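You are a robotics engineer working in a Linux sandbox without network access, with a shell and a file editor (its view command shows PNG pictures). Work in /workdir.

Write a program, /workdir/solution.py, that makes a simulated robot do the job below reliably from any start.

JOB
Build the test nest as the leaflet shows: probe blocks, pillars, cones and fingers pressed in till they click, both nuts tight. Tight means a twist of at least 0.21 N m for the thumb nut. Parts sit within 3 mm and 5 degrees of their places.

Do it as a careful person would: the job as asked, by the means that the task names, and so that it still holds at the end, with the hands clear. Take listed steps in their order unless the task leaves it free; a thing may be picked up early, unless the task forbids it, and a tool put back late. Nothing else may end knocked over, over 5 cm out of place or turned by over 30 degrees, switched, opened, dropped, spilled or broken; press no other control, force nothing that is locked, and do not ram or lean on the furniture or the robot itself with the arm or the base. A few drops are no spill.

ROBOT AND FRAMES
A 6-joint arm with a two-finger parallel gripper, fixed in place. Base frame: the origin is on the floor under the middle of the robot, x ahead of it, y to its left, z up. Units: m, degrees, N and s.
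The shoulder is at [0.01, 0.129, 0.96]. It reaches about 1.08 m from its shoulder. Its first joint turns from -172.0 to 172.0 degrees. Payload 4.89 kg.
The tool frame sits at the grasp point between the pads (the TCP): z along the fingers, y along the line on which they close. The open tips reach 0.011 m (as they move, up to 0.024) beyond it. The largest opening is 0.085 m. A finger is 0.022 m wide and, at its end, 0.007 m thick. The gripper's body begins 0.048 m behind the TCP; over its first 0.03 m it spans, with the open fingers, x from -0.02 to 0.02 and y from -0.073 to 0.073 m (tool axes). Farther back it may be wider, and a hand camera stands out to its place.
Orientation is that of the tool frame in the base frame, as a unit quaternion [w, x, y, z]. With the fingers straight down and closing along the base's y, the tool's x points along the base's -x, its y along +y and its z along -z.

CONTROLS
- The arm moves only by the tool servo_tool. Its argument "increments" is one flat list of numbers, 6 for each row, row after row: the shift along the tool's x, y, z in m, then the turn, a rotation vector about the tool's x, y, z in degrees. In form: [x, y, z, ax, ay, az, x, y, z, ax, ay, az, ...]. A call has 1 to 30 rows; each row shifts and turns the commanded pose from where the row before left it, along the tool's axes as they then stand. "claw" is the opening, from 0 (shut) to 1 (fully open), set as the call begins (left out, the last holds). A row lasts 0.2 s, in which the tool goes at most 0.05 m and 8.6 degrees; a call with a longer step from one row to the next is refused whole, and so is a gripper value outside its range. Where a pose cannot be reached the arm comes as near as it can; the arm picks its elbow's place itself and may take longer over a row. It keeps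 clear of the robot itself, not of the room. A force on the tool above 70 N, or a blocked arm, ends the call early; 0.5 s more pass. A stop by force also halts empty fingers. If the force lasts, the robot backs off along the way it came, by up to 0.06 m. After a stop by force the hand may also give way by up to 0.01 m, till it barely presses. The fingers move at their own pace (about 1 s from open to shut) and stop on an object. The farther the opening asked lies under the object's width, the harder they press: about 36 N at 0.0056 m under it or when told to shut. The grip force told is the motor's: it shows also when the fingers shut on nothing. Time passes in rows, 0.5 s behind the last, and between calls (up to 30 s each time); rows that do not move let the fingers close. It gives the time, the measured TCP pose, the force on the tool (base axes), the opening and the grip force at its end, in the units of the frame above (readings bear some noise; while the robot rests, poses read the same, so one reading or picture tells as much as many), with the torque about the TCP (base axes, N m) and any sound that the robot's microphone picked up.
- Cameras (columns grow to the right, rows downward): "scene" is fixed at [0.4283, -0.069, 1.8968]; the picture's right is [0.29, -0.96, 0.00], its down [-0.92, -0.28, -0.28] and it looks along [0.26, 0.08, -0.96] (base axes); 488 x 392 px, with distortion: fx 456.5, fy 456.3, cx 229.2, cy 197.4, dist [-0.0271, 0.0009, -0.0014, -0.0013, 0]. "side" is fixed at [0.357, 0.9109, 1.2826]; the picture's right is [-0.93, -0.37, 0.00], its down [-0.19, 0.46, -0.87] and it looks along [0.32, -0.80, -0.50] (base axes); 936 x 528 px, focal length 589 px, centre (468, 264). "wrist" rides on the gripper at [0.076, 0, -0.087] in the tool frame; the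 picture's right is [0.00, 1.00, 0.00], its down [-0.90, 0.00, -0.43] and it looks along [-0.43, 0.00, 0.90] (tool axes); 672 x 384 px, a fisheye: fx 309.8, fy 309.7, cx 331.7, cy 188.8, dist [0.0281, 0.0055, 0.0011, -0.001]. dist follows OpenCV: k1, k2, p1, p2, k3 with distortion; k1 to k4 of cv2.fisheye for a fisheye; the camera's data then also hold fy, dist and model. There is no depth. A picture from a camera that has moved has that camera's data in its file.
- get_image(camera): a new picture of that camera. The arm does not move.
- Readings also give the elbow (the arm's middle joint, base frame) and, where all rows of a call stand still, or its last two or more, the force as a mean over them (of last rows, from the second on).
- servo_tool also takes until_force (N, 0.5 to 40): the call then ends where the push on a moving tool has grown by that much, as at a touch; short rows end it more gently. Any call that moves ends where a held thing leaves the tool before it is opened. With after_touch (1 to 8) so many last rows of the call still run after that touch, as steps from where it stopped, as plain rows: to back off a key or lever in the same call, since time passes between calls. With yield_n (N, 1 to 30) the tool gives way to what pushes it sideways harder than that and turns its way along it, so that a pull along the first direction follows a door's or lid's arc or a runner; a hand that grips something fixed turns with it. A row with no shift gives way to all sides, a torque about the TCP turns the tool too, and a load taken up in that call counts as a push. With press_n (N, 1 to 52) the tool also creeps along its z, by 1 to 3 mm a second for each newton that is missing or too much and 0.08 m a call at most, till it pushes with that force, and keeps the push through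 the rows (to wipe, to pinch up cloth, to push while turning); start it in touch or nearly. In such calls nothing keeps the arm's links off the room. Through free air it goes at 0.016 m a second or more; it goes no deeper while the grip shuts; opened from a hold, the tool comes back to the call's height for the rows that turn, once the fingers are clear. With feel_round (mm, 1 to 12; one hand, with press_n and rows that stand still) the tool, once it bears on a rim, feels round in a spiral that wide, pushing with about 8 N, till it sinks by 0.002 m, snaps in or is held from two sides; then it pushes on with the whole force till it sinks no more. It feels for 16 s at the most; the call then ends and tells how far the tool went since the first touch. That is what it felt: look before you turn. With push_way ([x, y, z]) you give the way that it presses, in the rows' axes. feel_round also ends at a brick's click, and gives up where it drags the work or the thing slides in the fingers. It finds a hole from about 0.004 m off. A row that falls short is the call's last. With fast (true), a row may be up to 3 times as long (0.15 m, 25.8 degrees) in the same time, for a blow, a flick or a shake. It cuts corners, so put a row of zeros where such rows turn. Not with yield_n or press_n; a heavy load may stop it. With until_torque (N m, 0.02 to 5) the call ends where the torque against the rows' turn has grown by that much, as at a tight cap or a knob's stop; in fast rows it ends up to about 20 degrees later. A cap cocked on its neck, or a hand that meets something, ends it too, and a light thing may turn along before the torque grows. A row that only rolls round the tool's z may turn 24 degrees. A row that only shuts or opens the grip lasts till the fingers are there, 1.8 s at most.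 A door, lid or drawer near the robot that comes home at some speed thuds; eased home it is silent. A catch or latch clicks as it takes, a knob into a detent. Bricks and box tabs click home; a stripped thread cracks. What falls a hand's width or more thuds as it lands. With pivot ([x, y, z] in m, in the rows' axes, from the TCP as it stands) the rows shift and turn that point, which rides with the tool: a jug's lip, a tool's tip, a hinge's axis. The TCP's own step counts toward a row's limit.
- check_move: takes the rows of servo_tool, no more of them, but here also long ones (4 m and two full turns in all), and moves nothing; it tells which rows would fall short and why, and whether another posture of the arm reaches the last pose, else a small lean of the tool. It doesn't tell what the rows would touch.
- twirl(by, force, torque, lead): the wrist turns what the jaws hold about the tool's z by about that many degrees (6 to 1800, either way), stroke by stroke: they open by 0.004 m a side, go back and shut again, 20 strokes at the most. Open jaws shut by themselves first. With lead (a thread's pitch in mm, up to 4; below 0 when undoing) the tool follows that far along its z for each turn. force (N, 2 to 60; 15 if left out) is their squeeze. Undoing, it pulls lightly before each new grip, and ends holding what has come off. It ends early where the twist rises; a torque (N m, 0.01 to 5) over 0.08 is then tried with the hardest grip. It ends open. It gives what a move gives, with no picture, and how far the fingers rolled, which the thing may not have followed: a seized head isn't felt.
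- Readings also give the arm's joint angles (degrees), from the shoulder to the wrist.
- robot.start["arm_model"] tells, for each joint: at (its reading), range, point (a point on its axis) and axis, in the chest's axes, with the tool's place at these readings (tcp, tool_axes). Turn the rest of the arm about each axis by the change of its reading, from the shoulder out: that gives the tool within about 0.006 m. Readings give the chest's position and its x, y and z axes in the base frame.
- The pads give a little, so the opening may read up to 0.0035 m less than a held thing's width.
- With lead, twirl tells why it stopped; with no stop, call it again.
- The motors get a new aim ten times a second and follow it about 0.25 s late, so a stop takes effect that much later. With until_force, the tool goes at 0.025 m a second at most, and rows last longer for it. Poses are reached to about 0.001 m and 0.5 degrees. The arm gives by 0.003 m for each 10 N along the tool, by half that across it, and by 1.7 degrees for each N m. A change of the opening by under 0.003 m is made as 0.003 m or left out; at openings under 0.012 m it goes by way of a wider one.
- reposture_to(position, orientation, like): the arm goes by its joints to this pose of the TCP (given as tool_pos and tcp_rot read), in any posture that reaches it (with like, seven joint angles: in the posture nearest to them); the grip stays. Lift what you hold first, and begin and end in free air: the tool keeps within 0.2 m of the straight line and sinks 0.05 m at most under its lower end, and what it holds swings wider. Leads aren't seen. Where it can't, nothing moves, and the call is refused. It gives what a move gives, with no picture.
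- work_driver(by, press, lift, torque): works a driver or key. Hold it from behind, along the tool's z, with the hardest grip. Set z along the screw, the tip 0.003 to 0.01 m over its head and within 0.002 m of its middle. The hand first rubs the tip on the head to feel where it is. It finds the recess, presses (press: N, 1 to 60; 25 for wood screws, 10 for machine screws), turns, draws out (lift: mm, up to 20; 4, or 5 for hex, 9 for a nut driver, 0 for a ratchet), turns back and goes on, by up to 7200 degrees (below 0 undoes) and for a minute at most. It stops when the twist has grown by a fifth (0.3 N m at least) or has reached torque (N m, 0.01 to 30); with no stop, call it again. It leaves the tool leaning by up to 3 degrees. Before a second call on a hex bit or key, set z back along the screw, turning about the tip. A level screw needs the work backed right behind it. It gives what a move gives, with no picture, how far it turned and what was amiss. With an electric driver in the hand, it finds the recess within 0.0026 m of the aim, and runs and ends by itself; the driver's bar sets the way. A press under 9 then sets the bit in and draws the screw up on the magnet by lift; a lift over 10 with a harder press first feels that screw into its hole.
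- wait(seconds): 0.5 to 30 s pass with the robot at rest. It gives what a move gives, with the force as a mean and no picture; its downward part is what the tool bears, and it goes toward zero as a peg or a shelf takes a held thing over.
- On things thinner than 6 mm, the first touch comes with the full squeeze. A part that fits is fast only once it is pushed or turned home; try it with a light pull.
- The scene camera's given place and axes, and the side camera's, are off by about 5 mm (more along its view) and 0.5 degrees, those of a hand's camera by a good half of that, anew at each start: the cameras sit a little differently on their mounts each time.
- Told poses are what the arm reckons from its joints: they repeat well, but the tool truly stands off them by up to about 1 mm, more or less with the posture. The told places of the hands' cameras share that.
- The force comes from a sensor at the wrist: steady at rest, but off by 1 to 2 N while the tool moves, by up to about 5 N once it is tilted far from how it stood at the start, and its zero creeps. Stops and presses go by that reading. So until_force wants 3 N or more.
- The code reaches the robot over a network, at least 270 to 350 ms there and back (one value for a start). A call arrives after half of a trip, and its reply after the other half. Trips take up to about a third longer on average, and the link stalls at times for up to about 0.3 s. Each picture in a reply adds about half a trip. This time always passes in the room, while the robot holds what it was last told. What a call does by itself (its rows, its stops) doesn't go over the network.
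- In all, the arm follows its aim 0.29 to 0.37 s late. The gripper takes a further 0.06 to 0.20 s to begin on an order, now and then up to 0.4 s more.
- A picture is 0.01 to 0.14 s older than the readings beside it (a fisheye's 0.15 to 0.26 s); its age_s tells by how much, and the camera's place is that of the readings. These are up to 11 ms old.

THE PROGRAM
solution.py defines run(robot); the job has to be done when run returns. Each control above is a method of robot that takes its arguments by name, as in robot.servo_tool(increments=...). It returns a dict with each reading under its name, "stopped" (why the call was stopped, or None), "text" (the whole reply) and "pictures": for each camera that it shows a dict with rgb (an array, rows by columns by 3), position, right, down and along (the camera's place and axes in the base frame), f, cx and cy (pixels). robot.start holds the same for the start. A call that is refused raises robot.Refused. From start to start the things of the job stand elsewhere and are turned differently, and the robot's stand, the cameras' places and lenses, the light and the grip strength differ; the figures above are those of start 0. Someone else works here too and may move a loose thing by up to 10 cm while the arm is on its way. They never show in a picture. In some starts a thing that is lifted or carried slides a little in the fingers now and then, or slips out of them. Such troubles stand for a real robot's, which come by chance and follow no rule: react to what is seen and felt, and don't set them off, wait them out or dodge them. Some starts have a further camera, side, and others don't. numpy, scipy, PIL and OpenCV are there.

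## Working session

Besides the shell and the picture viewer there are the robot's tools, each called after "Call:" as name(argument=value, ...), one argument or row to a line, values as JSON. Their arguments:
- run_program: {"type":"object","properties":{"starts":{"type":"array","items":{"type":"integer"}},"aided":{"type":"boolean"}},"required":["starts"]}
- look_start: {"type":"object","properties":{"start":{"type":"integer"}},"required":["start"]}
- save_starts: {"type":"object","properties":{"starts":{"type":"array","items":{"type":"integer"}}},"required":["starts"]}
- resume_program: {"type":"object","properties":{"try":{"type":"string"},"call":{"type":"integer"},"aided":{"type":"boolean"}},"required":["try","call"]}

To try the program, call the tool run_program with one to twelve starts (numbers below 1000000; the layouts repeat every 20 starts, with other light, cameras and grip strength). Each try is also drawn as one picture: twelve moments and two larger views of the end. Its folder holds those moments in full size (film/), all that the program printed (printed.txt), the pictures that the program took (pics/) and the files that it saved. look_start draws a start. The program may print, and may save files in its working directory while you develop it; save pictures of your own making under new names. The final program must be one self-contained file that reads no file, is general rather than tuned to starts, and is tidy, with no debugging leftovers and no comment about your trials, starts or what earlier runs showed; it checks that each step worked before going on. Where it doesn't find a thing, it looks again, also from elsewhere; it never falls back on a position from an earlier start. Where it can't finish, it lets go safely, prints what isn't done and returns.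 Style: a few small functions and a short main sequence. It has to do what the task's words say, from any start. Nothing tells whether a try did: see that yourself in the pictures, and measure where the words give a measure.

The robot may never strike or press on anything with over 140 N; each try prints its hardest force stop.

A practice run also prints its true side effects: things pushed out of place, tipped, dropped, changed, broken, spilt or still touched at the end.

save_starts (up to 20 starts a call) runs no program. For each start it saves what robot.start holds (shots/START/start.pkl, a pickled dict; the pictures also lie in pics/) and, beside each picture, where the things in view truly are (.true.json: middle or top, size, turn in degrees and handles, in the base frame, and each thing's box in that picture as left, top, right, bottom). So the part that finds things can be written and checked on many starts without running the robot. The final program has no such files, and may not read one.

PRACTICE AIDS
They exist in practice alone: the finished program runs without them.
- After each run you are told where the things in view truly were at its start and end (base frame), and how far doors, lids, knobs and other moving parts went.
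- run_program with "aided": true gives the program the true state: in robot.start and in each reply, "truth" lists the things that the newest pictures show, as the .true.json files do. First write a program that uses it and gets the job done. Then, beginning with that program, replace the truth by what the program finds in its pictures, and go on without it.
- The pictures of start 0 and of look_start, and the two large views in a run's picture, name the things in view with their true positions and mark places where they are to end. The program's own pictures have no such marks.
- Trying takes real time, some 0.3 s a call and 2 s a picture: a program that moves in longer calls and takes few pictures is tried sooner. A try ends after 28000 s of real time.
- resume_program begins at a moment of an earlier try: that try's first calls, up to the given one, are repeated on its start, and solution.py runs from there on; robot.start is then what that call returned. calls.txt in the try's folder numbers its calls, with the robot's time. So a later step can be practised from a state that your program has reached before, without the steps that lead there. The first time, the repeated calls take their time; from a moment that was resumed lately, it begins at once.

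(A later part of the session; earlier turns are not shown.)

```bash
cd /workdir; cat src/c_vision.py src/d_find.py
```

```text
# ------------------------------------------------------------------ pictures

SHADES = {  # weights of red, green and blue that make a colour stand out
    'red': (1.2, -2, .8), 'blue': (-1.5, 0, 1.5), 'gold': (.7, .7, -1.4), 'orange': (1, 0, -1),
    'olive': (0, 2, -2), 'green': (-1.5, 3, -1.5), 'lime': (-1, 1, 0), 'pale': (-.5, -.5, 1),
    'white': (.3, .5, 1.2), 'dark': (-.33, -.33, -.33), 'hole': (-.33, -.33, -.33)}


@dataclass
class Lens:
    """What is learnt about the hand camera: the error of its mount and its colour cast."""
    mount: np.ndarray = field(default_factory=lambda: np.eye(4))
    tint: np.ndarray = field(default_factory=lambda: np.ones(3))
    calibrated: bool = False


class View:
    """A picture of the hand camera, with the fingers masked out."""

    def __init__(self, picture, lens, opening):
        self.rgb, self.lens, self.shades = picture['rgb'], lens, {}
        axes = np.array([picture['right'], picture['down'], picture['along']]).T
        self.told = pose(Rotation.from_matrix(axes).as_matrix(), 1000 * np.array(picture['position']))
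        self.focal = np.array([picture['f'], picture['fy']])
        self.middle = np.array([picture['cx'], picture['cy']])
        self.bend = np.r_[picture['dist'][::-1], 1]
        self.free = np.zeros(self.rgb.shape[:2], np.uint8)
        self.free[4:-4, 4:-4] = norm(np.mgrid[4:self.rgb.shape[0] - 4, 4:self.rgb.shape[1] - 4].T - self.middle[::-1], axis=2).T < 350
        self.hide(finger_solids(opening), self.told @ inv(CAMERA))

    def hide(self, solids, T):
        """Mask out what some solids at a pose cover."""
        for solid in solids:
            hull = cv2.convexHull(self.pixels(placed(T, solid)).round().astype(np.int32))
            cv2.fillConvexPoly(self.free, hull, 0)
            cv2.polylines(self.free, [hull], True, 0, 4 if self.lens.calibrated else 30)

    @property
    def pose(self):
        return self.told @ self.lens.mount

    def pixels(self, points):
        q = placed(inv(self.pose), points)
        r = np.hypot(q[..., 0], q[..., 1]) + 1e-9
        a = np.arctan2(r, q[..., 2])
        return q[..., :2] * (a * np.polyval(self.bend, a * a) / r)[..., None] * self.focal + self.middle

    def shows(self, uv):
        return sample(self.free, uv) > 0

    def shade(self, name):
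        """How strongly each pixel has a colour, or for 'light' how bright its surroundings are."""
        if name not in self.shades:
            rgb = self.rgb / np.float32(self.lens.tint)
            if name == 'light':
                self.shades[name] = cv2.GaussianBlur(rgb.max(axis=2), (0, 0), 2.5) + 15
            else:
                self.shades[name] = cv2.GaussianBlur(rgb @ np.float32(SHADES[name]), (0, 0), 0.7)
        return self.shades[name]


def sample(image, uv):
    """The image's values at an array of places, 0 outside it."""
    flat = np.float32(uv).reshape(-1, 2)
    grid = np.resize(flat, (len(flat) // 512 + 1, 512, 2))
    values = cv2.remap(image, grid, None, cv2.INTER_LINEAR)
    return values.reshape(-1, *image.shape[2:])[:len(flat)].reshape(*uv.shape[:-1], *image.shape[2:])


# ------------------------------------------------------------------ fitting outlines

def rim(corners):
    """The silhouette of a convex shape given in camera axes: its corners in order, or None if unseen."""
    if corners[:, 2].min() < 10:
        return None
    if is_flat(corners):
        facing = unit(np.cross(corners[1] - corners[0], corners[2] - corners[1])) @ unit(corners.mean(axis=0))
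        if facing > -0.2:
            return None
    return corners[cv2.convexHull(np.float32(corners[:, :2] / corners[:, 2:]), returnPoints=False).ravel()]


def is_flat(corners):
    return abs((corners - corners[0]) @ unit(np.cross(corners[1] - corners[0], corners[2] - corners[1]))).max() < 1e-3


def covered(loop, points):
    a, p = loop[:, :2] / loop[:, 2:], points[:, :2] / points[:, 2:]
    side, to = unit(np.roll(a, -1, axis=0) - a), p[:, None] - a
    return (side[:, 0] * to[..., 1] - side[:, 1] * to[..., 0] > -0.003).all(axis=1)


def outline(marks, T, view, ground=None):
    """Points along the visible outlines of a thing at pose T: {shade: (points, pixels, outward normals)}."""
    to_camera = inv(view.pose) @ T
    loops = [(shade, rim(placed(to_camera, corners)), is_flat(corners)) for shade, corners in marks]
    loops = [entry for entry in loops if entry[1] is not None]
    found = {}
    for shade, loop, _ in loops:
        closed = np.r_[loop, loop[:1]]
        run = np.r_[0, np.cumsum(norm(np.diff(closed[:, :2] / closed[:, 2:], axis=0), axis=1))]
        count = int(np.clip(run[-1] * view.focal[0] / 2, 12, 70))
        at = (np.arange(count) + 0.5) * run[-1] / count
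        edge = np.searchsorted(run, at) - 1
        along = closed[edge + 1] - closed[edge]
        points = closed[edge] + along * ((at - run[edge]) / (run[edge + 1] - run[edge]))[:, None]
        keep = np.ones(count, bool)
        for other_shade, other, flat in loops:
            if other is not loop and other_shade == shade and not flat:
                keep &= ~covered(other, points)
        found.setdefault(shade, []).append(np.stack([points, points + 0.1 * unit(along)])[:, keep])
    for shade, pairs in found.items():
        points, ahead = placed(view.pose, np.concatenate(pairs, axis=1))
        uv = view.pixels(points)
        normal = unit(view.pixels(ahead) - uv)[:, ::-1] * (1, -1)
        keep = view.shows(uv)
        if ground is not None:
            keep &= ground.in_sight(points, view.pose[:3, 3])
        found[shade] = points[keep], uv[keep], normal[keep]
    return {shade: entry for shade, entry in found.items() if len(entry[0])}


def edge_strength(view, shade, uv, normal):
    """From 0 to 1, how clearly the shade falls off along the normals at these pixels."""
    image, across = view.shade(shade), normal[..., ::-1] * (1, -1)
    fall = sample(image, uv - normal) - sample(image, uv + normal)
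    skew = abs(sample(image, uv - across) - sample(image, uv + across))
    contrast = np.maximum(fall - skew, 0) / (sample(view.shade('light'), uv) + 1)
    return contrast ** 2 / (contrast ** 2 + 0.07 ** 2)


def edge_offsets(view, shade, uv, normal, reach):
    """How far along each normal the picture has its edge, and how clear that edge is."""
    steps = np.arange(-reach - 1, reach + 1.1, 0.5)
    profile = sample(view.shade(shade), uv[:, None] + steps[:, None] * normal[:, None])
    fall, steps = profile[:, :-2] - profile[:, 2:], steps[1:-1]
    peak = (fall[:, 1:-1] >= fall[:, :-2]) & (fall[:, 1:-1] > fall[:, 2:])
    best = 1 + np.argmax(peak * fall[:, 1:-1] / (1 + (steps[1:-1] / reach) ** 2), axis=1)
    rows = np.arange(len(uv))
    left, top, right = (fall[rows, best + k] for k in (-1, 0, 1))
    offset = steps[best] + np.clip(0.25 * (right - left) / (2 * top - left - right + 1e-6), -0.25, 0.25)
    return offset, peak[rows, best - 1] * edge_strength(view, shade, uv + offset[:, None] * normal, normal)


def leverage(frame, points, pull):
    """How pixels respond when the points shift and turn along the axes of a frame."""
    R = frame[:3, :3]
    return np.c_[pull @ R, np.radians(np.cross(points - frame[:3, 3], pull) @ R)]


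def fit(marks, T, views, slack, reach=4, ground=None, frame=None, mount_slack=None):
    """Refine a pose so that the marks' outlines lie on the pictures' edges.

    slack tells how far it may shift and turn along the axes of frame (the room's, if none is given).
    With mount_slack the camera's mount is refined along with it.
    """
    frame = pose(place=T[:3, 3]) if frame is None else frame
    prior = np.r_[slack, np.zeros(6) if mount_slack is None else mount_slack]
    stiffness, state = np.diag(1 / (prior ** 2 + 1e-10)), np.zeros(12)
    start, lens = inv(frame) @ T, views[0].lens
    mount = lens.mount
    for span in np.maximum(reach * np.array([1, 1, 0.7, 0.5, 0.3, 0.2]), 1.5):
        rows = []
        for view in views:
            for shade, (points, uv, normal) in outline(marks, T, view, ground).items():
                pull = np.stack([((view.pixels(points + 0.1 * d) - uv) * normal).sum(axis=1) for d in (X, Y, Z)], 1) * 10
                rows.append(np.c_[leverage(frame @ twist(state[:6]), points, pull), -leverage(view.pose, points, pull),
                                  np.transpose(edge_offsets(view, shade, uv, normal, span))])
        if not rows:
            break
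        rows = np.concatenate(rows)
        J, offset, clarity, step = rows[:, :12], rows[:, 12], rows[:, 13], np.zeros(12)
        for scale in (span, span / 2, span / 3, span / 3):
            weighted = J.T * (0.6 * clarity / (1 + ((offset - J @ step) / scale) ** 2) ** 2)
            step = np.linalg.solve(weighted @ J + stiffness, weighted @ offset - stiffness @ state)
        state += step
        T = frame @ twist(state[:6]) @ start
        if mount_slack is not None:
            lens.mount = mount @ twist(state[6:])
    return T


def agreement(marks, T, views, ground=None):
    """From 0 to 1, how much of the marks' outlines the pictures bear out."""
    strengths = [edge_strength(view, shade, uv, normal) for view in views
                 for shade, (_, uv, normal) in outline(marks, T, view, ground).items()]
    return sum(s.sum() for s in strengths) / (sum(map(len, strengths)) + 5)


def slide(marks, T, views, shifts):
    """The shift of a pose that the pictures bear out best: (agreement, pose)."""
    total, count = np.zeros(len(shifts)), 5
    middle = placed(T, marks[0][1].mean(axis=0))
    for view in views:
        moves = view.pixels(middle + shifts) - view.pixels(middle)
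        for shade, (_, uv, normal) in outline(marks, T, view).items():
            total += edge_strength(view, shade, uv[::2] + moves[:, None], normal[::2]).sum(axis=1)
            count += len(uv[::2])
    return total.max() / count, shift(*shifts[total.argmax()]) @ T


def tinge(kind, T, views):
    """From 0 to 1, how well a kind's telling spots have their shade, in the worst view that shows them."""
    shares = []
    for view in views if kind.spots else []:
        to_camera = inv(view.pose) @ T
        body = rim(placed(to_camera, kind.solids[0]))
        shown = [(shade, view.pixels(placed(T, points))) for shade, points in kind.spots
                 if body is not None and covered(body, placed(to_camera, points)).mean() < 0.5]
        shares.append(max((np.clip(sample(view.shade(shade), uv) / (sample(view.shade('light'), uv) + 1), 0, 0.5).mean() * 2
                           for shade, uv in shown), default=np.nan))
    return np.nanmean(shares) if np.isfinite(shares).any() else 0.2 * bool(kind.spots)


# ------------------------------------------------------------------ what stands on the table

class Ground:
    """The height of the table and of the things on it, on a grid of 1 mm."""
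    CORNER, SIZE = np.array([200, -800]), np.array([1050, 1650])

    def __init__(self, things, clutter=()):
        height = np.full(self.SIZE, TABLE, np.float32)
        for x, y in self.cells(np.reshape(clutter, (-1, 3))):
            height[x - 2:x + 3, y - 2:y + 3] = TABLE + 16
        self.heights = {0: height}
        self.holes = [placed(thing.pose, shape.mean(axis=0)) for thing in things
                      for shade, shape in thing.marks if shade == 'hole']
        for thing in things:
            for solid in thing.kind.solids:
                self.add(placed(thing.pose, solid))

    def cells(self, points):
        return np.clip((points[..., :2] - self.CORNER).round().astype(int), 0, self.SIZE - 1)

    def add(self, corners):
        cells = self.cells(corners)
        low, high = cells.min(axis=0), cells.max(axis=0) + 1
        inside = np.zeros(high - low, np.uint8)
        cv2.fillConvexPoly(inside, cv2.convexHull(np.int32(cells - low)[:, ::-1].copy()), 1)
        x, y = np.nonzero(inside) + low[:, None]
        top = np.full(len(x), corners[:, 2].max())
        for a, b, c, d in ConvexHull(corners).equations:
            if c > 0.4:
                top = np.minimum(top, -(a * (x + self.CORNER[0]) + b * (y + self.CORNER[1]) + d) / c)
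        self.heights[0][x, y] = np.maximum(self.heights[0][x, y], top)

    def at(self, points, spread=0):
        """The greatest height within spread of each point."""
        if spread not in self.heights:
            kernel = cv2.getStructuringElement(cv2.MORPH_ELLIPSE, (2 * spread + 1,) * 2)
            self.heights[spread] = cv2.dilate(self.heights[0], kernel)
        cells = self.cells(points)
        return self.heights[spread][cells[..., 0], cells[..., 1]]

    def clearance(self, points, spread):
        return (points[:, 2] - self.at(points, spread)).min()

    def takes(self, thing, within=4):
        """Whether there is a hole under each of a thing's pegs."""
        return all(any(norm((placed(thing.pose, X * x) - hole)[:2]) < within for hole in self.holes)
                   for x in thing.kind.pegs)

    def in_sight(self, points, eye):
        rays = points[:, None] + np.arange(6, 100, 4)[:, None] * unit(eye - points)[:, None]
        return (rays[..., 2] > self.at(rays) - 1).all(axis=1)


# ------------------------------------------------------------------ finding things in pictures

def mosaic(views, ground, lift, step):
    """A map of what lies that high over the ground, the table's colour as 1, and its cells' places.

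    Each cell comes from the view that sees it most nearly from above.
    """
    xs, ys = np.arange(340, 1120, step), np.arange(-720, 760, step)
    places = np.stack(np.broadcast_arrays(xs[:, None], ys, 0), axis=-1).astype(np.float32)
    places[..., 2] = ground.at(places) + lift
    image, slant = np.ones(places.shape, np.float32), np.full(places.shape[:2], 1.0)
    for view in views:
        x, y, height = view.pose[:3, 3] - (0, 0, TABLE)
        here = np.hypot(xs[:, None] - x, ys - y) / height
        cells = here < slant
        uv = view.pixels(places[cells])
        cells[cells.copy()] = shown = view.shows(uv)
        white = np.percentile(view.rgb[40:230, 100:570].mean(axis=2), 70) * view.lens.tint
        image[cells], slant[cells] = sample(view.rgb, uv[shown]) / white, here[cells]
    return image, places


def patches(image, shade, shapes, step):
    """Where a mosaic shows the outline of these shapes in that shade, the clearest first: (cell, yaw)."""
    values = cv2.GaussianBlur(image @ np.float32(SHADES[shade]), (0, 0), 1)
    slopes = np.gradient(values) / (cv2.GaussianBlur(image.max(axis=2), (0, 0), 2) + 0.1)
    slopes /= np.hypot(*slopes) + (0.04 if shade in ('white', 'dark') else 0.1)
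    radius = norm(np.concatenate(shapes)[:, :2], axis=1).max()
    reach = int(radius / step) + 3
    best, best_yaw = np.zeros(values.shape), np.zeros(values.shape)
    for yaw in np.arange(0, 360 if len(shapes) > 1 else 180, np.clip(350 / radius, 3, 30)):
        footprint = np.zeros((8 * (2 * reach + 1),) * 2, np.float32)
        for shape in shapes:
            corners = 8 * (placed(turn(Z, yaw), shape)[:, 1::-1] / step + reach + 0.5)
            cv2.fillConvexPoly(footprint, cv2.convexHull(np.int32(corners)), 1)
        edges = np.gradient(cv2.resize(footprint, None, fx=1 / 8, fy=1 / 8, interpolation=cv2.INTER_AREA))
        response = sum(cv2.filter2D(slope, -1, edge) for slope, edge in zip(slopes, edges)) / np.hypot(*edges).sum()
        best_yaw[response > best] = yaw
        best = np.maximum(best, response)
    peaks = np.argwhere((best == ndimage.maximum_filter(best, int(min(1.4 * radius, 30) / step))) & (best > 0.15))
    return [(cell, best_yaw[cell]) for cell in sorted(map(tuple, peaks), key=lambda cell: -best[cell])]


def nearest_views(views, point, number):
    seeing = [view for view in views if view.shows(view.pixels(point + tile(20, 20, 0))).all()]
    return sorted(seeing, key=lambda view: norm(view.pose[:3, 3] - point))[:number]


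def guesses(kind, stance, place, yaws=None):
    """Things at rest with their plainest mark over a place on a top, turned in each of these ways."""
    x, y, _ = placed(stance.rest, stance.marks[0][1]).mean(axis=0)
    if yaws is None:
        yaws = [0] if is_round(kind) and stance.rest[2, 2] > 0.9 else range(0, 360, 15)
    return [Thing(kind, stance.marks, shift(*place) @ turn(Z, yaw) @ shift(-x, -y) @ stance.rest) for yaw in yaws]


def is_round(kind):
    return len(kind.solids[0]) > 8


def is_upright(thing):
    return thing.pose[2, 2] > 0.9


def merit(thing, views):
    return thing.score + 0.3 * tinge(thing.kind, thing.pose, views)


def match(things, views, reach, ground=None):
    """The one of several rough guesses that, once refined, fits the pictures best."""
    kind = things[0].kind
    steps = np.arange(-reach, reach + 0.1, 2 if kind.large else 1.5)
    shifts = np.array(list(product(steps, steps, (0,) if kind.large else (0, 7, 14))))
    for thing in things:
        thing.score, thing.pose = slide(thing.marks[:1] if kind.large else thing.marks, thing.pose, views, shifts)
    things = sorted(things, key=lambda thing: -merit(thing, views))[:4]
    slack = (10, 10, 0, 0, 0, 5) if kind in (BASE, HOLDER, LEAFLET) else (5, 5, 5, 10, 10, 10)
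    if len(views) == 1:
        slack = (5, 5, 1, 1, 1, 10)
    for thing in things:
        up = thing.pose[2, :3]
        for marks, span in [(thing.marks[:1], 10)] * kind.large + [(thing.marks, 4)]:
            thing.pose = fit(marks, thing.pose, views, slack, span, ground, pose(place=thing.middle))
        thing.score = agreement(thing.marks, thing.pose, views, ground) * (angle(up, thing.pose[2, :3]) < 45)
    return max(things, key=lambda thing: merit(thing, views))


def settled(thing, views, ground):
    """The thing laid flat on the top under it, if the pictures allow that."""
    kind, up = thing.kind, thing.pose[2, :3]
    flat = np.eye(3)[abs(up).argmax()] * np.sign(up[abs(up).argmax()])
    if is_round(kind) and not flat[2]:
        flat = unit(up * (1, 1, 0))
    T = aligned(thing.pose, flat, Z, kind.middle)
    gap = placed(T, kind.solids[0])[:, 2].min() - ground.at(thing.middle)
    rests = abs(gap) < 3 or -5 < gap < 0
    T = fit(thing.marks, raised(T, -gap * rests), views, (2, 2, 0.6 if rests else 2, 0, 0, 5), 3, ground, pose(place=thing.middle))
    score = agreement(thing.marks, T, views, ground)
    allowed = 0 if kind.large else 0.08 if rests or flat[2] else 0.02
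    return replace(thing, pose=T, score=score) if score > thing.score - allowed and angle(up, flat) < 12 else thing


def likely_poses(thing, ground):
    """The ways in which a thing may lie about where it was last seen."""
    kind, rough = thing.kind, [replace(thing)]
    if kind is BAR:
        level = shift(*thing.middle) @ turn(Z, np.degrees(np.arctan2(*thing.pose[1::-1, 0])))
        rough += [Thing(BAR, BAR_EDGE if roll else BAR_TOP, level @ turn(X, roll) @ shift(*-BAR.middle), seated=thing.seated)
                  for roll in (0, -25, 25)]
    elif not kind.large:
        place = np.r_[thing.middle[:2], ground.at(thing.middle)]
        rough += [guess for stance in kind.stances for guess in guesses(kind, stance, place)]
    return [guess for guess in rough if not (kind is CONE and is_upright(guess) and not ground.takes(guess, 12))] or rough


def identify(thing, views, ground, reach):
    """The thing that close pictures show about where one was seen before, whichever way it lies.

    One that stands with no holes for its pegs is taken to stand on its head.
    """
    found = settled(match(likely_poses(thing, ground), views, reach, ground), views, ground)
    if is_upright(found) and not ground.takes(found):
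        found.pose = found.pose @ shift(*found.kind.middle) @ turn(X, 180) @ shift(*-found.kind.middle)
        found.score *= found.kind is not CONE
    return found


def is_afloat(thing, ground):
    """Whether a thing stands out of the top under it, as no print on that top does."""
    return thing.middle[2] - ground.at(thing.middle) > 2


def covers(thing, point, margin=0):
    """Whether a point lies over or under the box around a thing."""
    corners = placed(thing.pose, np.concatenate(thing.kind.solids))
    return cv2.pointPolygonTest(cv2.convexHull(np.float32(corners[:, :2])), np.float32(point[:2]).tolist(), True) > -margin


def is_same_place(thing, other):
    return not other.kind.large and norm(thing.middle - other.middle) < 10


def plausibility(thing, known, ground):
    """From 0 to 1: a small thing is hardly a print on a top, a known thing again, or the edge of a large one."""
    if thing.kind.large:
        return 1
    if thing.kind is CONE and is_upright(thing) and not ground.takes(thing, 6):
        return 0
    if not is_afloat(thing, ground) or any(covers(other, thing.middle, 3) for other in known if other.kind is FINGER):
        return 0
    return 0.7 if any(covers(other, thing.middle, 3) for other in known if other.kind in (BASE, CARRIER, BAR)) else 1


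def templates(kind):
    """How a kind shows in a mosaic: (stance, shapes, that mosaic's lift and step)."""
    if kind is LEAFLET:
        yield from ((kind.stances[0], [tile(91, depth, 0)], (40, 3)) for depth in (35, 55))
        return
    for stance in kind.stances:
        shade, first = stance.marks[0][0], placed(stance.rest, stance.marks[0][1])
        shapes = [placed(stance.rest, shape) - first.mean(axis=0) for s, shape in stance.marks if s == shade]
        lift = min(first[:, 2].mean() // 4 * 4 + 2, 40)
        yield (stance, shapes[:1], (24, 3)) if kind.large else (stance, shapes, (lift, 1.5))


def search(kind, views, known, ground, mosaics):
    """All that looks like a kind in pictures of the whole table and is not a known thing, the likeliest first."""
    others = [thing for thing in known if kind.large or thing.kind not in (BASE, HOLDER, CARRIER, BAR)]
    found = []
    for stance, shapes, setting in templates(kind):
        if setting not in mosaics:
            mosaics[setting] = mosaic(views, ground, *setting)
        image, places = mosaics[setting]
        neutral = cv2.blur(np.float32(np.ptp(image, axis=2) < 0.15), (int(240 / setting[1]),) * 2)
        peaks = (peak for peak in patches(image, stance.marks[0][0], shapes, setting[1])
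                 if neutral[peak[0]] > 0.45 - 0.25 * (kind is CARRIER) and not any(covers(thing, places[peak[0]]) for thing in others))
        for cell, yaw in islice(peaks, 8 + 3 * kind.count):
            near = nearest_views(views, places[cell], 5 if kind.large else 3)
            if not near:
                continue
            yaws = range(-120, -59, 6) if kind is LEAFLET else (yaw, yaw + 180) if kind.large else None
            thing = match(guesses(kind, stance, places[cell] - (0, 0, setting[0]), yaws), near, 12 if kind is LEAFLET else 6)
            thing.score = merit(thing, near) * plausibility(thing, known, ground)
            found.append(thing)
            if sum(thing.score > 0.7 for thing in found) >= kind.count:
                break
    found.sort(key=lambda thing: -thing.score)
    return [thing for i, thing in enumerate(found) if not any(covers(better, thing.middle) for better in found[:i])]
```

```bash
cd /workdir; cat src/e_reach.py src/f_grasp.py src/g_arm.py
```

```text
# ------------------------------------------------------------------ where the arm can go

SHOULDER = np.array([60.0, 0, 960])
UPPER_ARM, FOREARM, SIDESTEP, WRIST, HAND = 425, 392, 134, 100, 242
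JOINT_SHELLS = np.array([np.r_[disc(45, -depth), disc(20, -depth)] for depth in (100, 95, 80, 70)])
JOINT_RANGES = np.array([(-165, 165), (-90, 107), (12, 159), (-61, 268), (13, 167), (-171, 171)])


def arm_plane(pan):
    """The normal of the plane that the arm bends in, and the direction in it at an angle from upright."""
    out = np.array([np.cos(pan), np.sin(pan), 0])
    return np.array([-out[1], out[0], 0]), lambda a: np.sin(a) * out + np.cos(a) * Z


def linkage(joints):
    """The tool's pose at these joint angles, and the middles of the joints from the elbow on."""
    pan, lift, elbow, bend, swing, roll = np.radians(joints)
    side, ray = arm_plane(pan)
    ahead, up = ray(lift + elbow - bend + np.pi / 2), ray(lift + elbow - bend)
    chain = SHOULDER + np.cumsum([UPPER_ARM * ray(lift), FOREARM * ray(lift + elbow), SIDESTEP * side, WRIST * ahead], 0)
    z = np.cos(swing) * side - np.sin(swing) * up
    x = -np.cos(roll) * ahead - np.sin(roll) * np.cross(z, ahead)
    return pose(np.c_[x, np.cross(z, x), z], chain[-1] + HAND * z), chain


def joints_for(T):
    """The joint angles for a tool pose, elbow up."""
    x, z = T[:3, 0], T[:3, 2]
    wrist = T[:3, 3] - HAND * z - SHOULDER
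    pan = np.arctan2(wrist[1], wrist[0]) - np.arcsin(min(SIDESTEP / np.hypot(*wrist[:2]), 1))
    side, ray = arm_plane(pan)
    pitch = np.arctan2(-z @ ray(np.pi / 2), -z[2])
    ahead = ray(pitch + np.pi / 2)
    far, high = (wrist - WRIST * ahead) @ np.c_[ray(np.pi / 2), Z]
    elbow = np.arccos(np.clip((far ** 2 + high ** 2 - UPPER_ARM ** 2 - FOREARM ** 2) / (2 * UPPER_ARM * FOREARM), -1, 1))
    lift = np.arctan2(far, high) - np.arctan2(FOREARM * np.sin(elbow), UPPER_ARM + FOREARM * np.cos(elbow))
    return np.degrees([pan, lift, elbow, lift + elbow - pitch, np.arccos(np.clip(z @ side, -1, 1)),
                       np.arctan2(-x @ np.cross(z, ahead), -x @ ahead)])


def in_reach(T):
    joints = joints_for(T)
    return ((joints > JOINT_RANGES[:, 0]) & (joints < JOINT_RANGES[:, 1])).all()


def raised(T, height):
    return shift(z=height) @ T


def steps(A, B, length):
    """Poses on the straight way from A to B, at most that far apart."""
    way = between(A, B)
    count = int(max(norm(way[:3]) / length, norm(way[3:]) / 8)) + 1
    return [A @ twist(way * (i + 1) / count) for i in range(count)]


def swing(A, B, length):
    """Poses on the way from A to B with all joints turning evenly, at most that far apart."""
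    first, last = joints_for(A), joints_for(B)
    count = int(abs(last - first).max() * 6 / length) + 1
    while True:
        poses = [linkage(first + (last - first) * i / count)[0] for i in range(1, count + 1)]
        ways = np.array([between(*pair) for pair in zip([A] + poses, poses)])
        excess = max(norm(ways[:, :3], axis=1).max(), 6 * norm(ways[:, 3:], axis=1).max()) / length
        if excess <= 1:
            return poses
        count = int(count * excess) + 1


def is_clear(ground, T, opening, spread):
    """Whether the arm reaches a pose and stands free in it, the finger pads by that much to all sides."""
    if not in_reach(T):
        return False
    pads, links, body = hand_points(round(opening))
    return (ground.clearance(placed(T, pads), spread) > -1.5 and ground.clearance(placed(T, links), spread + 3) > 2
            and ground.clearance(placed(T, body), 15) > 4
            and ground.clearance((linkage(joints_for(T))[1][:, None] + JOINT_SHELLS).reshape(-1, 3), 25) > 0)


def is_roomy(ground, T, opening, load):
    """Whether the hand and its load can pass through a pose with room to spare."""
    return is_clear(ground, raised(T, -15), opening, 12) and ground.clearance(placed(T, load), 12) > 15


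def exits(ground, T, opening, load):
    """Poses with room to spare that a straight line leads to from T, the nearest first."""
    inward = unit((SHOULDER - T[:3, 3]) * (1, 1, 0))
    for rise, pulls in [(r, (0, r / 2, r)) for r in (0, 25, 50, 80, 120, 170, 230)] + [(200, (200,))]:
        for pull in pulls:
            U = shift(*inward * pull + Z * rise) @ T
            if in_reach(U) and (not pull or all(is_clear(ground, P, opening, 2) and ground.clearance(placed(P, load), 2) > 0
                                                for P in steps(T, U, 10))):
                if is_roomy(ground, U, opening, load):
                    yield U
                break


def route(ground, start, goal, opening, load):
    """The two poses between which the arm can swing on its way from start to goal, or None."""
    pairs = product(exits(ground, start, opening, load), exits(ground, goal, opening, load))
    for A, B in sorted(pairs, key=lambda pair: norm(pair[0] - start) + norm(pair[1] - goal)):
        if all(is_roomy(ground, T, opening, load) for T in swing(A, B, 25)):
            return A, B
    return None


# ------------------------------------------------------------------ choosing a grasp

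DOWN = turn(Y, 180)
TILTS = (0, 10, -10, 15, -15, 20, -20, 30, -30, 40, -40, 50, -50)


@dataclass
class Grasp:
    hold: np.ndarray   # the tool's pose in the thing's frame
    width: float
    worth: float
    short: float = 0   # how far over its place the thing has to be let go
    rough: bool = False  # the thing may turn as the fingers close
    spread: int = 5    # the room that the pads have around them

    @property
    def opening(self):
        return self.width + (7 if self.spread > 1 else 4.5)

    def pads(self, T):
        """Where the open finger tips are when the thing is at pose T."""
        return placed(T @ self.hold, [(0, side * (self.opening / 2 + 3), tip(self.opening)) for side in (-1, 1)])


def pinches(thing):
    """Where two fingers can close on a thing, in its frame: (direction, width, points of contact midway)."""
    kind, up = thing.kind, thing.pose[2, :3]
    low, high = kind.solids[0].min(axis=0), kind.solids[0].max(axis=0)
    if is_round(kind):
        line = np.arange(0.5, kind.solids[0][20, 2])[:, None] * Z
        ways = [turn(Z, yaw)[:3, 0] for yaw in range(0, 180, 15)] if abs(up[2]) > 0.9 else [unit(np.cross(Z, up))]
        found = [(way, high[0] - low[0], line) for way in ways]
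    else:
        grid = [np.arange(a + 1.5, b, 3) for a, b in zip(low, high)]
        found = [(way, high[k] - low[k], np.array(list(product(*grid[:k], [kind.middle[k]], *grid[k + 1:]))))
                 for k, way in enumerate((X, Y, Z)[:2 + (kind is BAR)])]
    if kind.pegs:
        ends = np.repeat([(x, 0, (kind.top - kind.peg_length) / 2) for x in kind.pegs], 8, axis=0)
        found.append((Z, kind.top + kind.peg_length, ends))
    return [(way, width, contact) for way, width, contact in found if abs(way @ up) < 0.55 and width < 60]


def rough_pinches(thing):
    """Pinches for a round thing that lies hemmed in: askew, or by the ends of its body, above the peg."""
    kind, up = thing.kind, thing.pose[2, :3]
    if not is_round(kind) or abs(up[2]) > 0.5:
        return
    corners, length = np.concatenate(kind.solids), kind.solids[0][20, 2]
    across = unit(np.cross(Z, up)), np.linspace(1, length - 1, 6), 30
    lengthwise = Z, np.repeat([-kind.peg_length, kind.top], 3), 24
    for (way, stretch, most), share in product((across, lengthwise), (-1, -0.5, 0.5, 1)):
        askew, contact = placed(turn(up, share * most), way), stretch[:, None] * Z
        low, high = (corners @ askew).min(), (corners @ askew).max()
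        if high - low < 60:
            yield askew, high - low, contact + askew * ((low + high) / 2 - contact.mean(axis=0) @ askew)
    if kind is PILLAR:
        yield Z, length, np.tile(kind.middle + 5.3 * up, (6, 1))


def plate_grasps(kind):
    (x, y, z), yaw, width, short = kind.hold
    for tilt, flip in product((0, 8, -8, 15, -15), (0, 180)):
        frame = shift(x, y, z) @ turn(Z, yaw + flip) @ DOWN @ turn(Y, tilt)
        yield Grasp(frame @ shift(z=-tip(width) - 11 * np.sin(np.radians(abs(tilt)))), width, 1 - abs(tilt) / 30, short)


def grasps(thing, goal_up, margin, steepest, rough):
    """Ways to hold a thing that is to be set down with its direction goal_up pointing up.

    The pads stay clear of what it rests on now, and by margin of what it will rest on.
    The hand then leans by no more than steepest.
    """
    up, body = thing.pose[2, :3], thing.kind.solids[0]
    floors = [(up, (body @ up).min() + 0.5), (goal_up, (body @ goal_up).min() + margin)]
    for (across, width, contact), tilt in product((rough_pinches if rough else pinches)(thing), TILTS):
        above_peg = rough and across is Z
        down = unit((up @ across) * across - up)
        frame = pose(np.c_[np.cross(across, down), across, down], contact.mean(axis=0)) @ turn(Y, tilt)
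        slant = angle(-frame[:3, 2], goal_up)
        x, _, z = placed(inv(frame), contact).T
        for offset in () if slant > steepest else range(-8, 9) if steepest > 30 else (0,):
            corners = placed(frame, tile(22, width + 13, 0, offset))
            depths = [((corners @ n).min() - level) / -(frame[:3, 2] @ n) for n, level in floors]
            deepest = min(*depths, z.min() + (2 - 11 * abs(np.sin(np.radians(tilt))) if above_peg else 20))
            for depth in deepest - np.array([0, 2.5, 5, 8]):
                firmness = min(np.clip(np.minimum(11 - abs(x - offset), depth - z) / 2, 0, 1).sum() / 12, 1)
                short = max(0.5 - margin - (depths[1] - depth) * np.cos(np.radians(slant)), 0)
                worth = firmness - (tilt ** 2 + slant ** 2) / 30000 - (abs(offset) / 2 + deepest - depth + 3 * short) / 100
                for flip in (0, 180) if firmness > 0.25 else ():
                    yield Grasp(frame @ shift(offset, 0, depth - tip(width)) @ turn(Z, flip), width, worth, short, rough)


def backed_off(T, distance):
    """A tool pose drawn back upward, square to the line on which the fingers close."""
    return shift(*unit(Z - T[2, 1] * T[:3, 1]) * distance) @ T


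def is_workable(ground, T, grasp, spread, rise):
    return (is_clear(ground, T, grasp.opening, spread) and is_clear(ground, T, grasp.width, 1)
            and all(is_clear(ground, backed_off(T, d), grasp.opening, spread) for d in (10, 28, max(rise, 45) + 5)))


def choose_grasp(thing, goals, ground, candidates, rise):
    """The best grasp that can take a thing and bring it to one of these poses: (grasp, goal), or None."""
    candidates = [replace(grasp, spread=spread, worth=grasp.worth - cost)
                  for grasp in candidates for spread, cost in ((5, 0), (3, 0.1), (1, 0.3))]
    for grasp in sorted(candidates, key=lambda grasp: -grasp.worth) if goals else ():
        taking = thing.pose @ grasp.hold
        if not is_workable(ground, taking, grasp, grasp.spread, 45):
            continue
        for spread in (8, 2):
            open_to = [goal for goal in goals
                       if is_workable(ground, raised(goal @ grasp.hold, grasp.short), grasp, spread, rise)]
            if open_to:
                return grasp, min(open_to, key=lambda goal: strain(goal @ grasp.hold, taking))
    return None


def strain(T, other, travel=0.3):
    """How far the joints at a pose are from an easy posture, and from those at another pose."""
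    joints = joints_for(T)
    return norm((joints - (0, 0, 80, 0, 90, 0)) * (0, 0, 1, 0, 1, 0.3)) + travel * norm(joints - joints_for(other))


# ------------------------------------------------------------------ moving the arm

NUT_PITCH, NUT_TORQUE = 1.25, 0.3


class Setback(Exception):
    """Something went otherwise than planned."""


class Unfinished(Exception):
    """The job cannot be brought any further."""


class Arm:
    def __init__(self, robot):
        self.robot = robot
        self.read(robot.start)

    def read(self, reply):
        w, x, y, z = reply['tcp_rot']
        self.pose = pose(Rotation.from_quat([x, y, z, w]).as_matrix(), 1000 * np.array(reply['tool_pos']))
        self.opening, self.stopped, self.text = 1000 * reply['opening'], reply['stopped'], reply['text']
        self.fell_short = 'out of reach' in self.text
        self.is_empty = self.opening < 4

    def call(self, control, **arguments):
        try:
            self.read(getattr(self.robot, control)(**arguments))
        except self.robot.Refused as refusal:
            raise Setback(f'{control} was refused: {refusal}')

    def follow(self, poses, **options):
        """Pass through these poses. Tells whether the arm got to the end without a stop."""
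        rows = [between(A, B) / (1000, 1000, 1000, 1, 1, 1) for A, B in zip([self.pose] + poses, poses)]
        for i in range(0, len(rows), 30):
            self.call('servo_tool', increments=np.ravel(rows[i:i + 30]).tolist(), **options)
            if self.stopped or self.fell_short:
                return False
        return True

    def travel(self, poses):
        if not self.follow(poses):
            raise Setback(f'the arm was stopped on its way: {self.stopped or "out of reach"}')

    def move(self, T):
        self.travel(steps(self.pose, T, 40))

    def feel_to(self, T, force=5):
        """Move gently to a pose, or until something is touched. Tells whether something was."""
        return not self.follow(steps(self.pose, T, 3), until_force=force)

    def press(self, force, feel=4):
        """Press straight down, feeling round for the hole. Tells whether it clicked."""
        self.call('servo_tool', increments=[0.0] * 12, press_n=force, push_way=(-self.pose[2, :3]).tolist(),
                  **({'feel_round': feel} if feel else {}))
        return 'snap' in self.text or 'click' in self.text

    def twirl(self, by):
        """Turn a nut along its thread. Tells whether it has become tight."""
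        self.call('twirl', by=by, force=20, torque=NUT_TORQUE, lead=np.sign(by) * NUT_PITCH)
        return 'rose to the torque' in self.text

    def grip(self, opening):
        self.call('servo_tool', increments=[0.0] * 18, claw=min(opening / 85, 1))
```

```bash
cd /workdir; cat src/h_cell.py src/z_main.py
```

```text
# ------------------------------------------------------------------ knowing where things are

FIXTURES = (HOLDER, BASE, LEAFLET)
LARGE_KINDS = FIXTURES + (CARRIER, BOARD, BAR)
SMALL_KINDS = (RED, BLUE, NUT, YELLOW, PILLAR, FINGER, SLEEVE, CONE)
UNSEEN = Thing(Kind('all that may stand there', [box(900, 1600, 0, 125, 700), np.r_[
    tile(400, 1600, 0, 960), tile(250, 1600, 260, 1035)]], []), [], shift(z=TABLE))
NO_LOAD = np.zeros((1, 3))


def camera_poses(target, distance):
    """Tool poses that turn the camera on a point, in groups from straight above to well aslant."""
    bearing = np.degrees(np.arctan2(target[1], target[0]))
    for lean, sides in ((0, (0,)), (12, (0,)), (24, (0, 60, -60)), (36, (0, 60, -60))):
        yield [shift(*target) @ turn(Z, bearing + side) @ turn(Y, -lean) @ turn(Z, yaw) @ turn(X, 180)
               @ shift(z=-distance) @ turn(X, -8) @ inv(CAMERA) for side in sides for yaw in range(0, 360, 30)]


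def dark_clutter(views, things):
    """Points on the rests and trays that stand among the known things."""
    image, places = mosaic(views, Ground([]), 14, 3)
    dark = ndimage.binary_opening(image.max(axis=2) < 0.55, np.ones((3, 3)))
    return places[dark & (Ground(things).at(places, 20) < TABLE + 1)]


class Cell:
    """The arm, its camera, and what is known of the things on the table."""

    def __init__(self, robot):
        self.arm, self.lens = Arm(robot), Lens()
        self.things, self.hints, self.clutter = [], [], ()
        self.misses = []  # where finger tips came down in vain
        self.held = None  # the thing in the hand, its pose in the tool's frame

    def one(self, kind):
        return next(thing for thing in self.things if thing.kind is kind)

    def seated(self, kind):
        return sum(thing.seated for thing in self.things if thing.kind is kind)

    def ground(self, without=None):
        return Ground([thing for thing in self.things if thing is not without], self.clutter)

    def tops(self, without=None):
        """The ground that small things may rest on."""
        return Ground([thing for thing in self.things if thing.kind.large and thing.kind is not LEAFLET
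                       and thing is not without])

    def go(self, goal, ground):
        """Bring the tool to a pose by a way that clears everything."""
        arm, held = self.arm, self.held
        load = placed(held.pose, surface(held.kind.solids, 10)) if held else NO_LOAD
        turns = route(ground, arm.pose, goal, arm.opening, load)
        if turns is None:
            raise Setback('no free way leads there')
        poses = steps(arm.pose, turns[0], 40) + swing(*turns, 47) + steps(turns[1], goal, 30)
        arm.travel([B for A, B in zip([arm.pose] + poses, poses) if not np.allclose(A, B)] + [goal])

    def picture(self):
        return View(self.arm.robot.get_image(camera='wrist')['pictures']['wrist'], self.lens, self.arm.opening)

    def look(self, target, distance, ground, sides=(0,)):
        """Pictures of a point from as nearly above as the arm can, moved sideways by each of sides."""
        arm, mark = self.arm, np.array([[*target[:2], max(target[2] + 12, ground.at(target))]])
        for group in camera_poses(target, distance):
            for T in sorted(filter(in_reach, group), key=lambda T: strain(T, arm.pose, 1)):
                stops = [T @ shift(y=side) for side in sides]
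                if all(is_roomy(ground, U, arm.opening, NO_LOAD)
                       and ground.in_sight(mark, placed(U, CAMERA[:3, 3]))[0] for U in stops):
                    views = []
                    for U in stops:
                        self.go(U, ground)
                        views.append(self.picture())
                    return views
        return self.look(target, distance + 40, ground, sides) if distance < 400 else []

    def scan(self, stagger):
        """Pictures of the whole table."""
        self.arm.grip(0)
        ground, views, way = Ground(self.things + [UNSEEN]), [], -1 if self.arm.pose[1, 3] > 0 else 1
        for x in (450, 630, 810):
            for y in range(-520, 560, 210)[::way]:
                views += self.look(np.array([x + stagger / 2, y + stagger, TABLE]), 330, ground)
            way = -way
        tint = np.median([np.percentile(view.rgb[40:230, 100:570], 70, axis=(0, 1)) for view in views], axis=0)
        self.lens.tint = tint / tint.mean()
        return views

    def take_stock(self, views, kinds):
        """Find all loose things of these kinds anew in pictures of the whole table."""
        self.things = [thing for thing in self.things if thing.seated or thing.kind not in kinds]
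        self.hints = [hint for hint in self.hints if hint.kind not in kinds]
        ground, mosaics = Ground([]) if kinds[0].large else self.tops(), {}
        for kind in kinds:
            missing = kind.count - sum(thing.kind is kind for thing in self.things)
            found = search(kind, views, self.things, ground, mosaics)[:missing + 4] if missing else []
            sure = [thing for thing in found[:missing] if thing.score > (0.42 if self.lens.calibrated else 0.2)]
            if missing and not sure and kind in FIXTURES:
                raise Setback(f'the {kind.name} was not found')
            self.things += sure
            self.hints += [thing for thing in found[len(sure):] if thing.score > 0.25]

    def survey(self, stagger=0):
        views = self.scan(stagger)
        if not self.lens.calibrated:
            self.take_stock(views, FIXTURES)
            self.calibrate()
        self.take_stock(views, LARGE_KINDS)
        for kind in FIXTURES:
            self.one(kind).seated = True
        self.take_stock(views, SMALL_KINDS)
        self.clutter = dark_clutter(views, self.things)

    def calibrate(self):
        """Learn how the camera sits on its mount, from pictures of the base taken from all sides."""
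        base, ground, views = self.one(BASE), self.ground(), []
        above = [T for distance, lean, first in ((230, 0, 0), (300, 2, 1))
                 for T in list(camera_poses(base.middle, distance))[lean][first:12:3]
                 if is_roomy(ground, T, self.arm.opening, NO_LOAD)]
        for T in sorted(above, key=lambda T: joints_for(T)[5]):
            self.go(T, ground)
            views.append(self.picture())
        body, holes = base.marks[:1], base.marks[1:]
        T = fit(body, base.pose, views, (10, 10, 0, 0, 0, 5), 10, mount_slack=(3, 3, 0, 0.1, 0.1, 0.1))
        for reach in (4, 2, 2):
            T = fit(holes, T, views, (3, 3, 0, 0, 0, 1), reach, mount_slack=(3, 3, 3, 0.4, 0.4, 0.4))
            T = max(T, T @ turn(Z, 180), key=lambda T: agreement(holes, T, views))
        if agreement(holes, T, views) < 0.5:
            self.lens.mount = np.eye(4)
            raise Setback('the holes of the base were not made out')
        self.lens.calibrated = True

    def inspect(self, thing):
        """Look closely where a thing was seen. Gives the thing as it is now, or None if it is gone."""
        large = thing.kind.large
        self.arm.grip(0)
        views = self.look(thing.middle, 240 if large else 175, self.ground(), (-45, 45) if large else (-35, 35))
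        self.things = [other for other in self.things if other is not thing]
        self.hints = [hint for hint in self.hints if hint is not thing]
        if not views:
            return None
        tops = self.tops()
        found = identify(thing, views, tops, 9)
        if found.score < 0.5:
            nearby = search(thing.kind, views, self.things, Ground([]) if large else tops, {})[:2]
            found = max([found] + [identify(other, views, tops, 3) for other in nearby], key=lambda other: other.score)
        if found.score < 0.42 or any(is_same_place(found, other) for other in self.things):
            return None
        for i, other in enumerate(self.things):
            if not other.kind.large and not other.seated and norm(other.middle - found.middle) < 70:
                fresh = identify(other, views, tops, 4.5)
                self.things[i] = fresh if fresh.score > 0.55 and not is_same_place(fresh, found) else other
        self.things.append(found)
        return found

    def relocate(self, host):
        """Look whether the holder or the nest has been moved, with all that sits on it."""
        known = self.things
        found = self.inspect(host)
        self.things = known
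        x, y, _, _, _, yaw = between(host.pose, found.pose) if found else np.zeros(6)
        if np.hypot(x, y) > 2 or abs(yaw) > 1:
            change = host.pose @ shift(x, y) @ turn(Z, yaw) @ inv(host.pose)
            for thing in [thing for thing in known if covers(host, thing.middle) and thing.middle[2] > TABLE + 7]:
                thing.pose = change @ thing.pose

    def missed(self, thing):
        """How often the fingers have tried in vain to take a thing where it is."""
        return sum(norm(miss - thing.middle) < 30 for miss in self.misses) // 2

    def loose(self, kind):
        """Loose things of a kind as they were last seen, the handiest first, and then what else may be one."""
        things = [thing for thing in self.things if thing.kind is kind and not thing.seated]
        things.sort(key=lambda thing: -thing.score - (abs(thing.pose[2, 2]) > 0.9) - covers(self.one(BASE), thing.middle))
        hints = [hint for hint in self.hints if hint.kind is kind]
        return sorted(things + hints, key=lambda thing: self.missed(thing) // 2)


# ------------------------------------------------------------------ the job

STEPS = ([(RED, BASE, shift(-40, 18) @ turn(Z, 90)), (YELLOW, BASE, shift(34, 22)), (BLUE, BASE, shift(0, -28))]
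         + [(PILLAR, BASE, shift(*p)) for p in PILLAR_HOLES] + [(CARRIER, BASE, shift(z=25))]
         + [(CONE, CARRIER, shift(*p, 8)) for p in CONE_HOLES] + [(BOARD, CARRIER, shift(z=8))]
         + [(SLEEVE, BASE, shift(*p, 33)) for p in RODS] + [(BAR, BASE, shift(z=73))]
         + [(NUT, BASE, shift(*p, 85)) for p in RODS] + [(FINGER, BAR, shift(*p, 12)) for p in FINGER_HOLES])


def making_room(cell, things):
    """Moves that would take away a loose neighbour of one of these things."""
    for other in list(cell.things):
        if not other.kind.large and not other.seated and other not in things and any(
                covers(thing, other.middle, 45) for thing in things):
            other = cell.inspect(other)
            yield other and (plan_standing(cell, other) or plan_laying(cell, other) or plan_laying(cell, other, True))


def next_move(cell, kind, host, seat):
    """Look for a part of a kind, all over the table if need be, and plan its next move."""
    for stagger in (None, 50, -50, 0):
        if stagger is not None:
            cell.survey(stagger)
        hemmed_in = []
        for thing in filter(None, map(cell.inspect, cell.loose(kind))):
            if cell.missed(thing) < 2 or stagger is not None:
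                move = plan_next(cell, thing, host, seat)
                if move:
                    return move
                hemmed_in.append(thing)
        for move in filter(None, making_room(cell, hemmed_in)):
            return move
    raise Unfinished(f'no {kind.name} can be taken')


def install(cell, kind, host, seat):
    """Move parts until one more of a kind sits in the nest."""
    before = cell.seated(kind)
    for attempt in range(14):
        try:
            if attempt in (4, 8):
                cell.relocate(cell.one(HOLDER))
                cell.relocate(cell.one(CARRIER if cell.seated(CARRIER) else BASE))
            carry_out(cell, next_move(cell, kind, host, seat))
        except Setback as setback:
            print(f'Trying again: {setback}.')
        if cell.seated(kind) > before:
            return
    raise Unfinished(f'the {kind.name} could not be fitted')


def find_things(cell):
    for stagger in (0, 50, -50):
        try:
            return cell.survey(stagger)
        except Setback as setback:
            print(f'Looking again: {setback}.')
    raise Unfinished('the base, the holder and the leaflet were not all found')


def run(robot):
    cell, done = Cell(robot), 0
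    try:
        find_things(cell)
        for step in STEPS:
            install(cell, *step)
            done += 1
        print('The test nest is built.')
    except Unfinished as reason:
        print(f'Stopped: {reason}. Not fitted: {", ".join(kind.name for kind, _, _ in STEPS[done:])}.')
    with suppress(Setback):
        cell.arm.move(raised(cell.arm.pose, 80))
```

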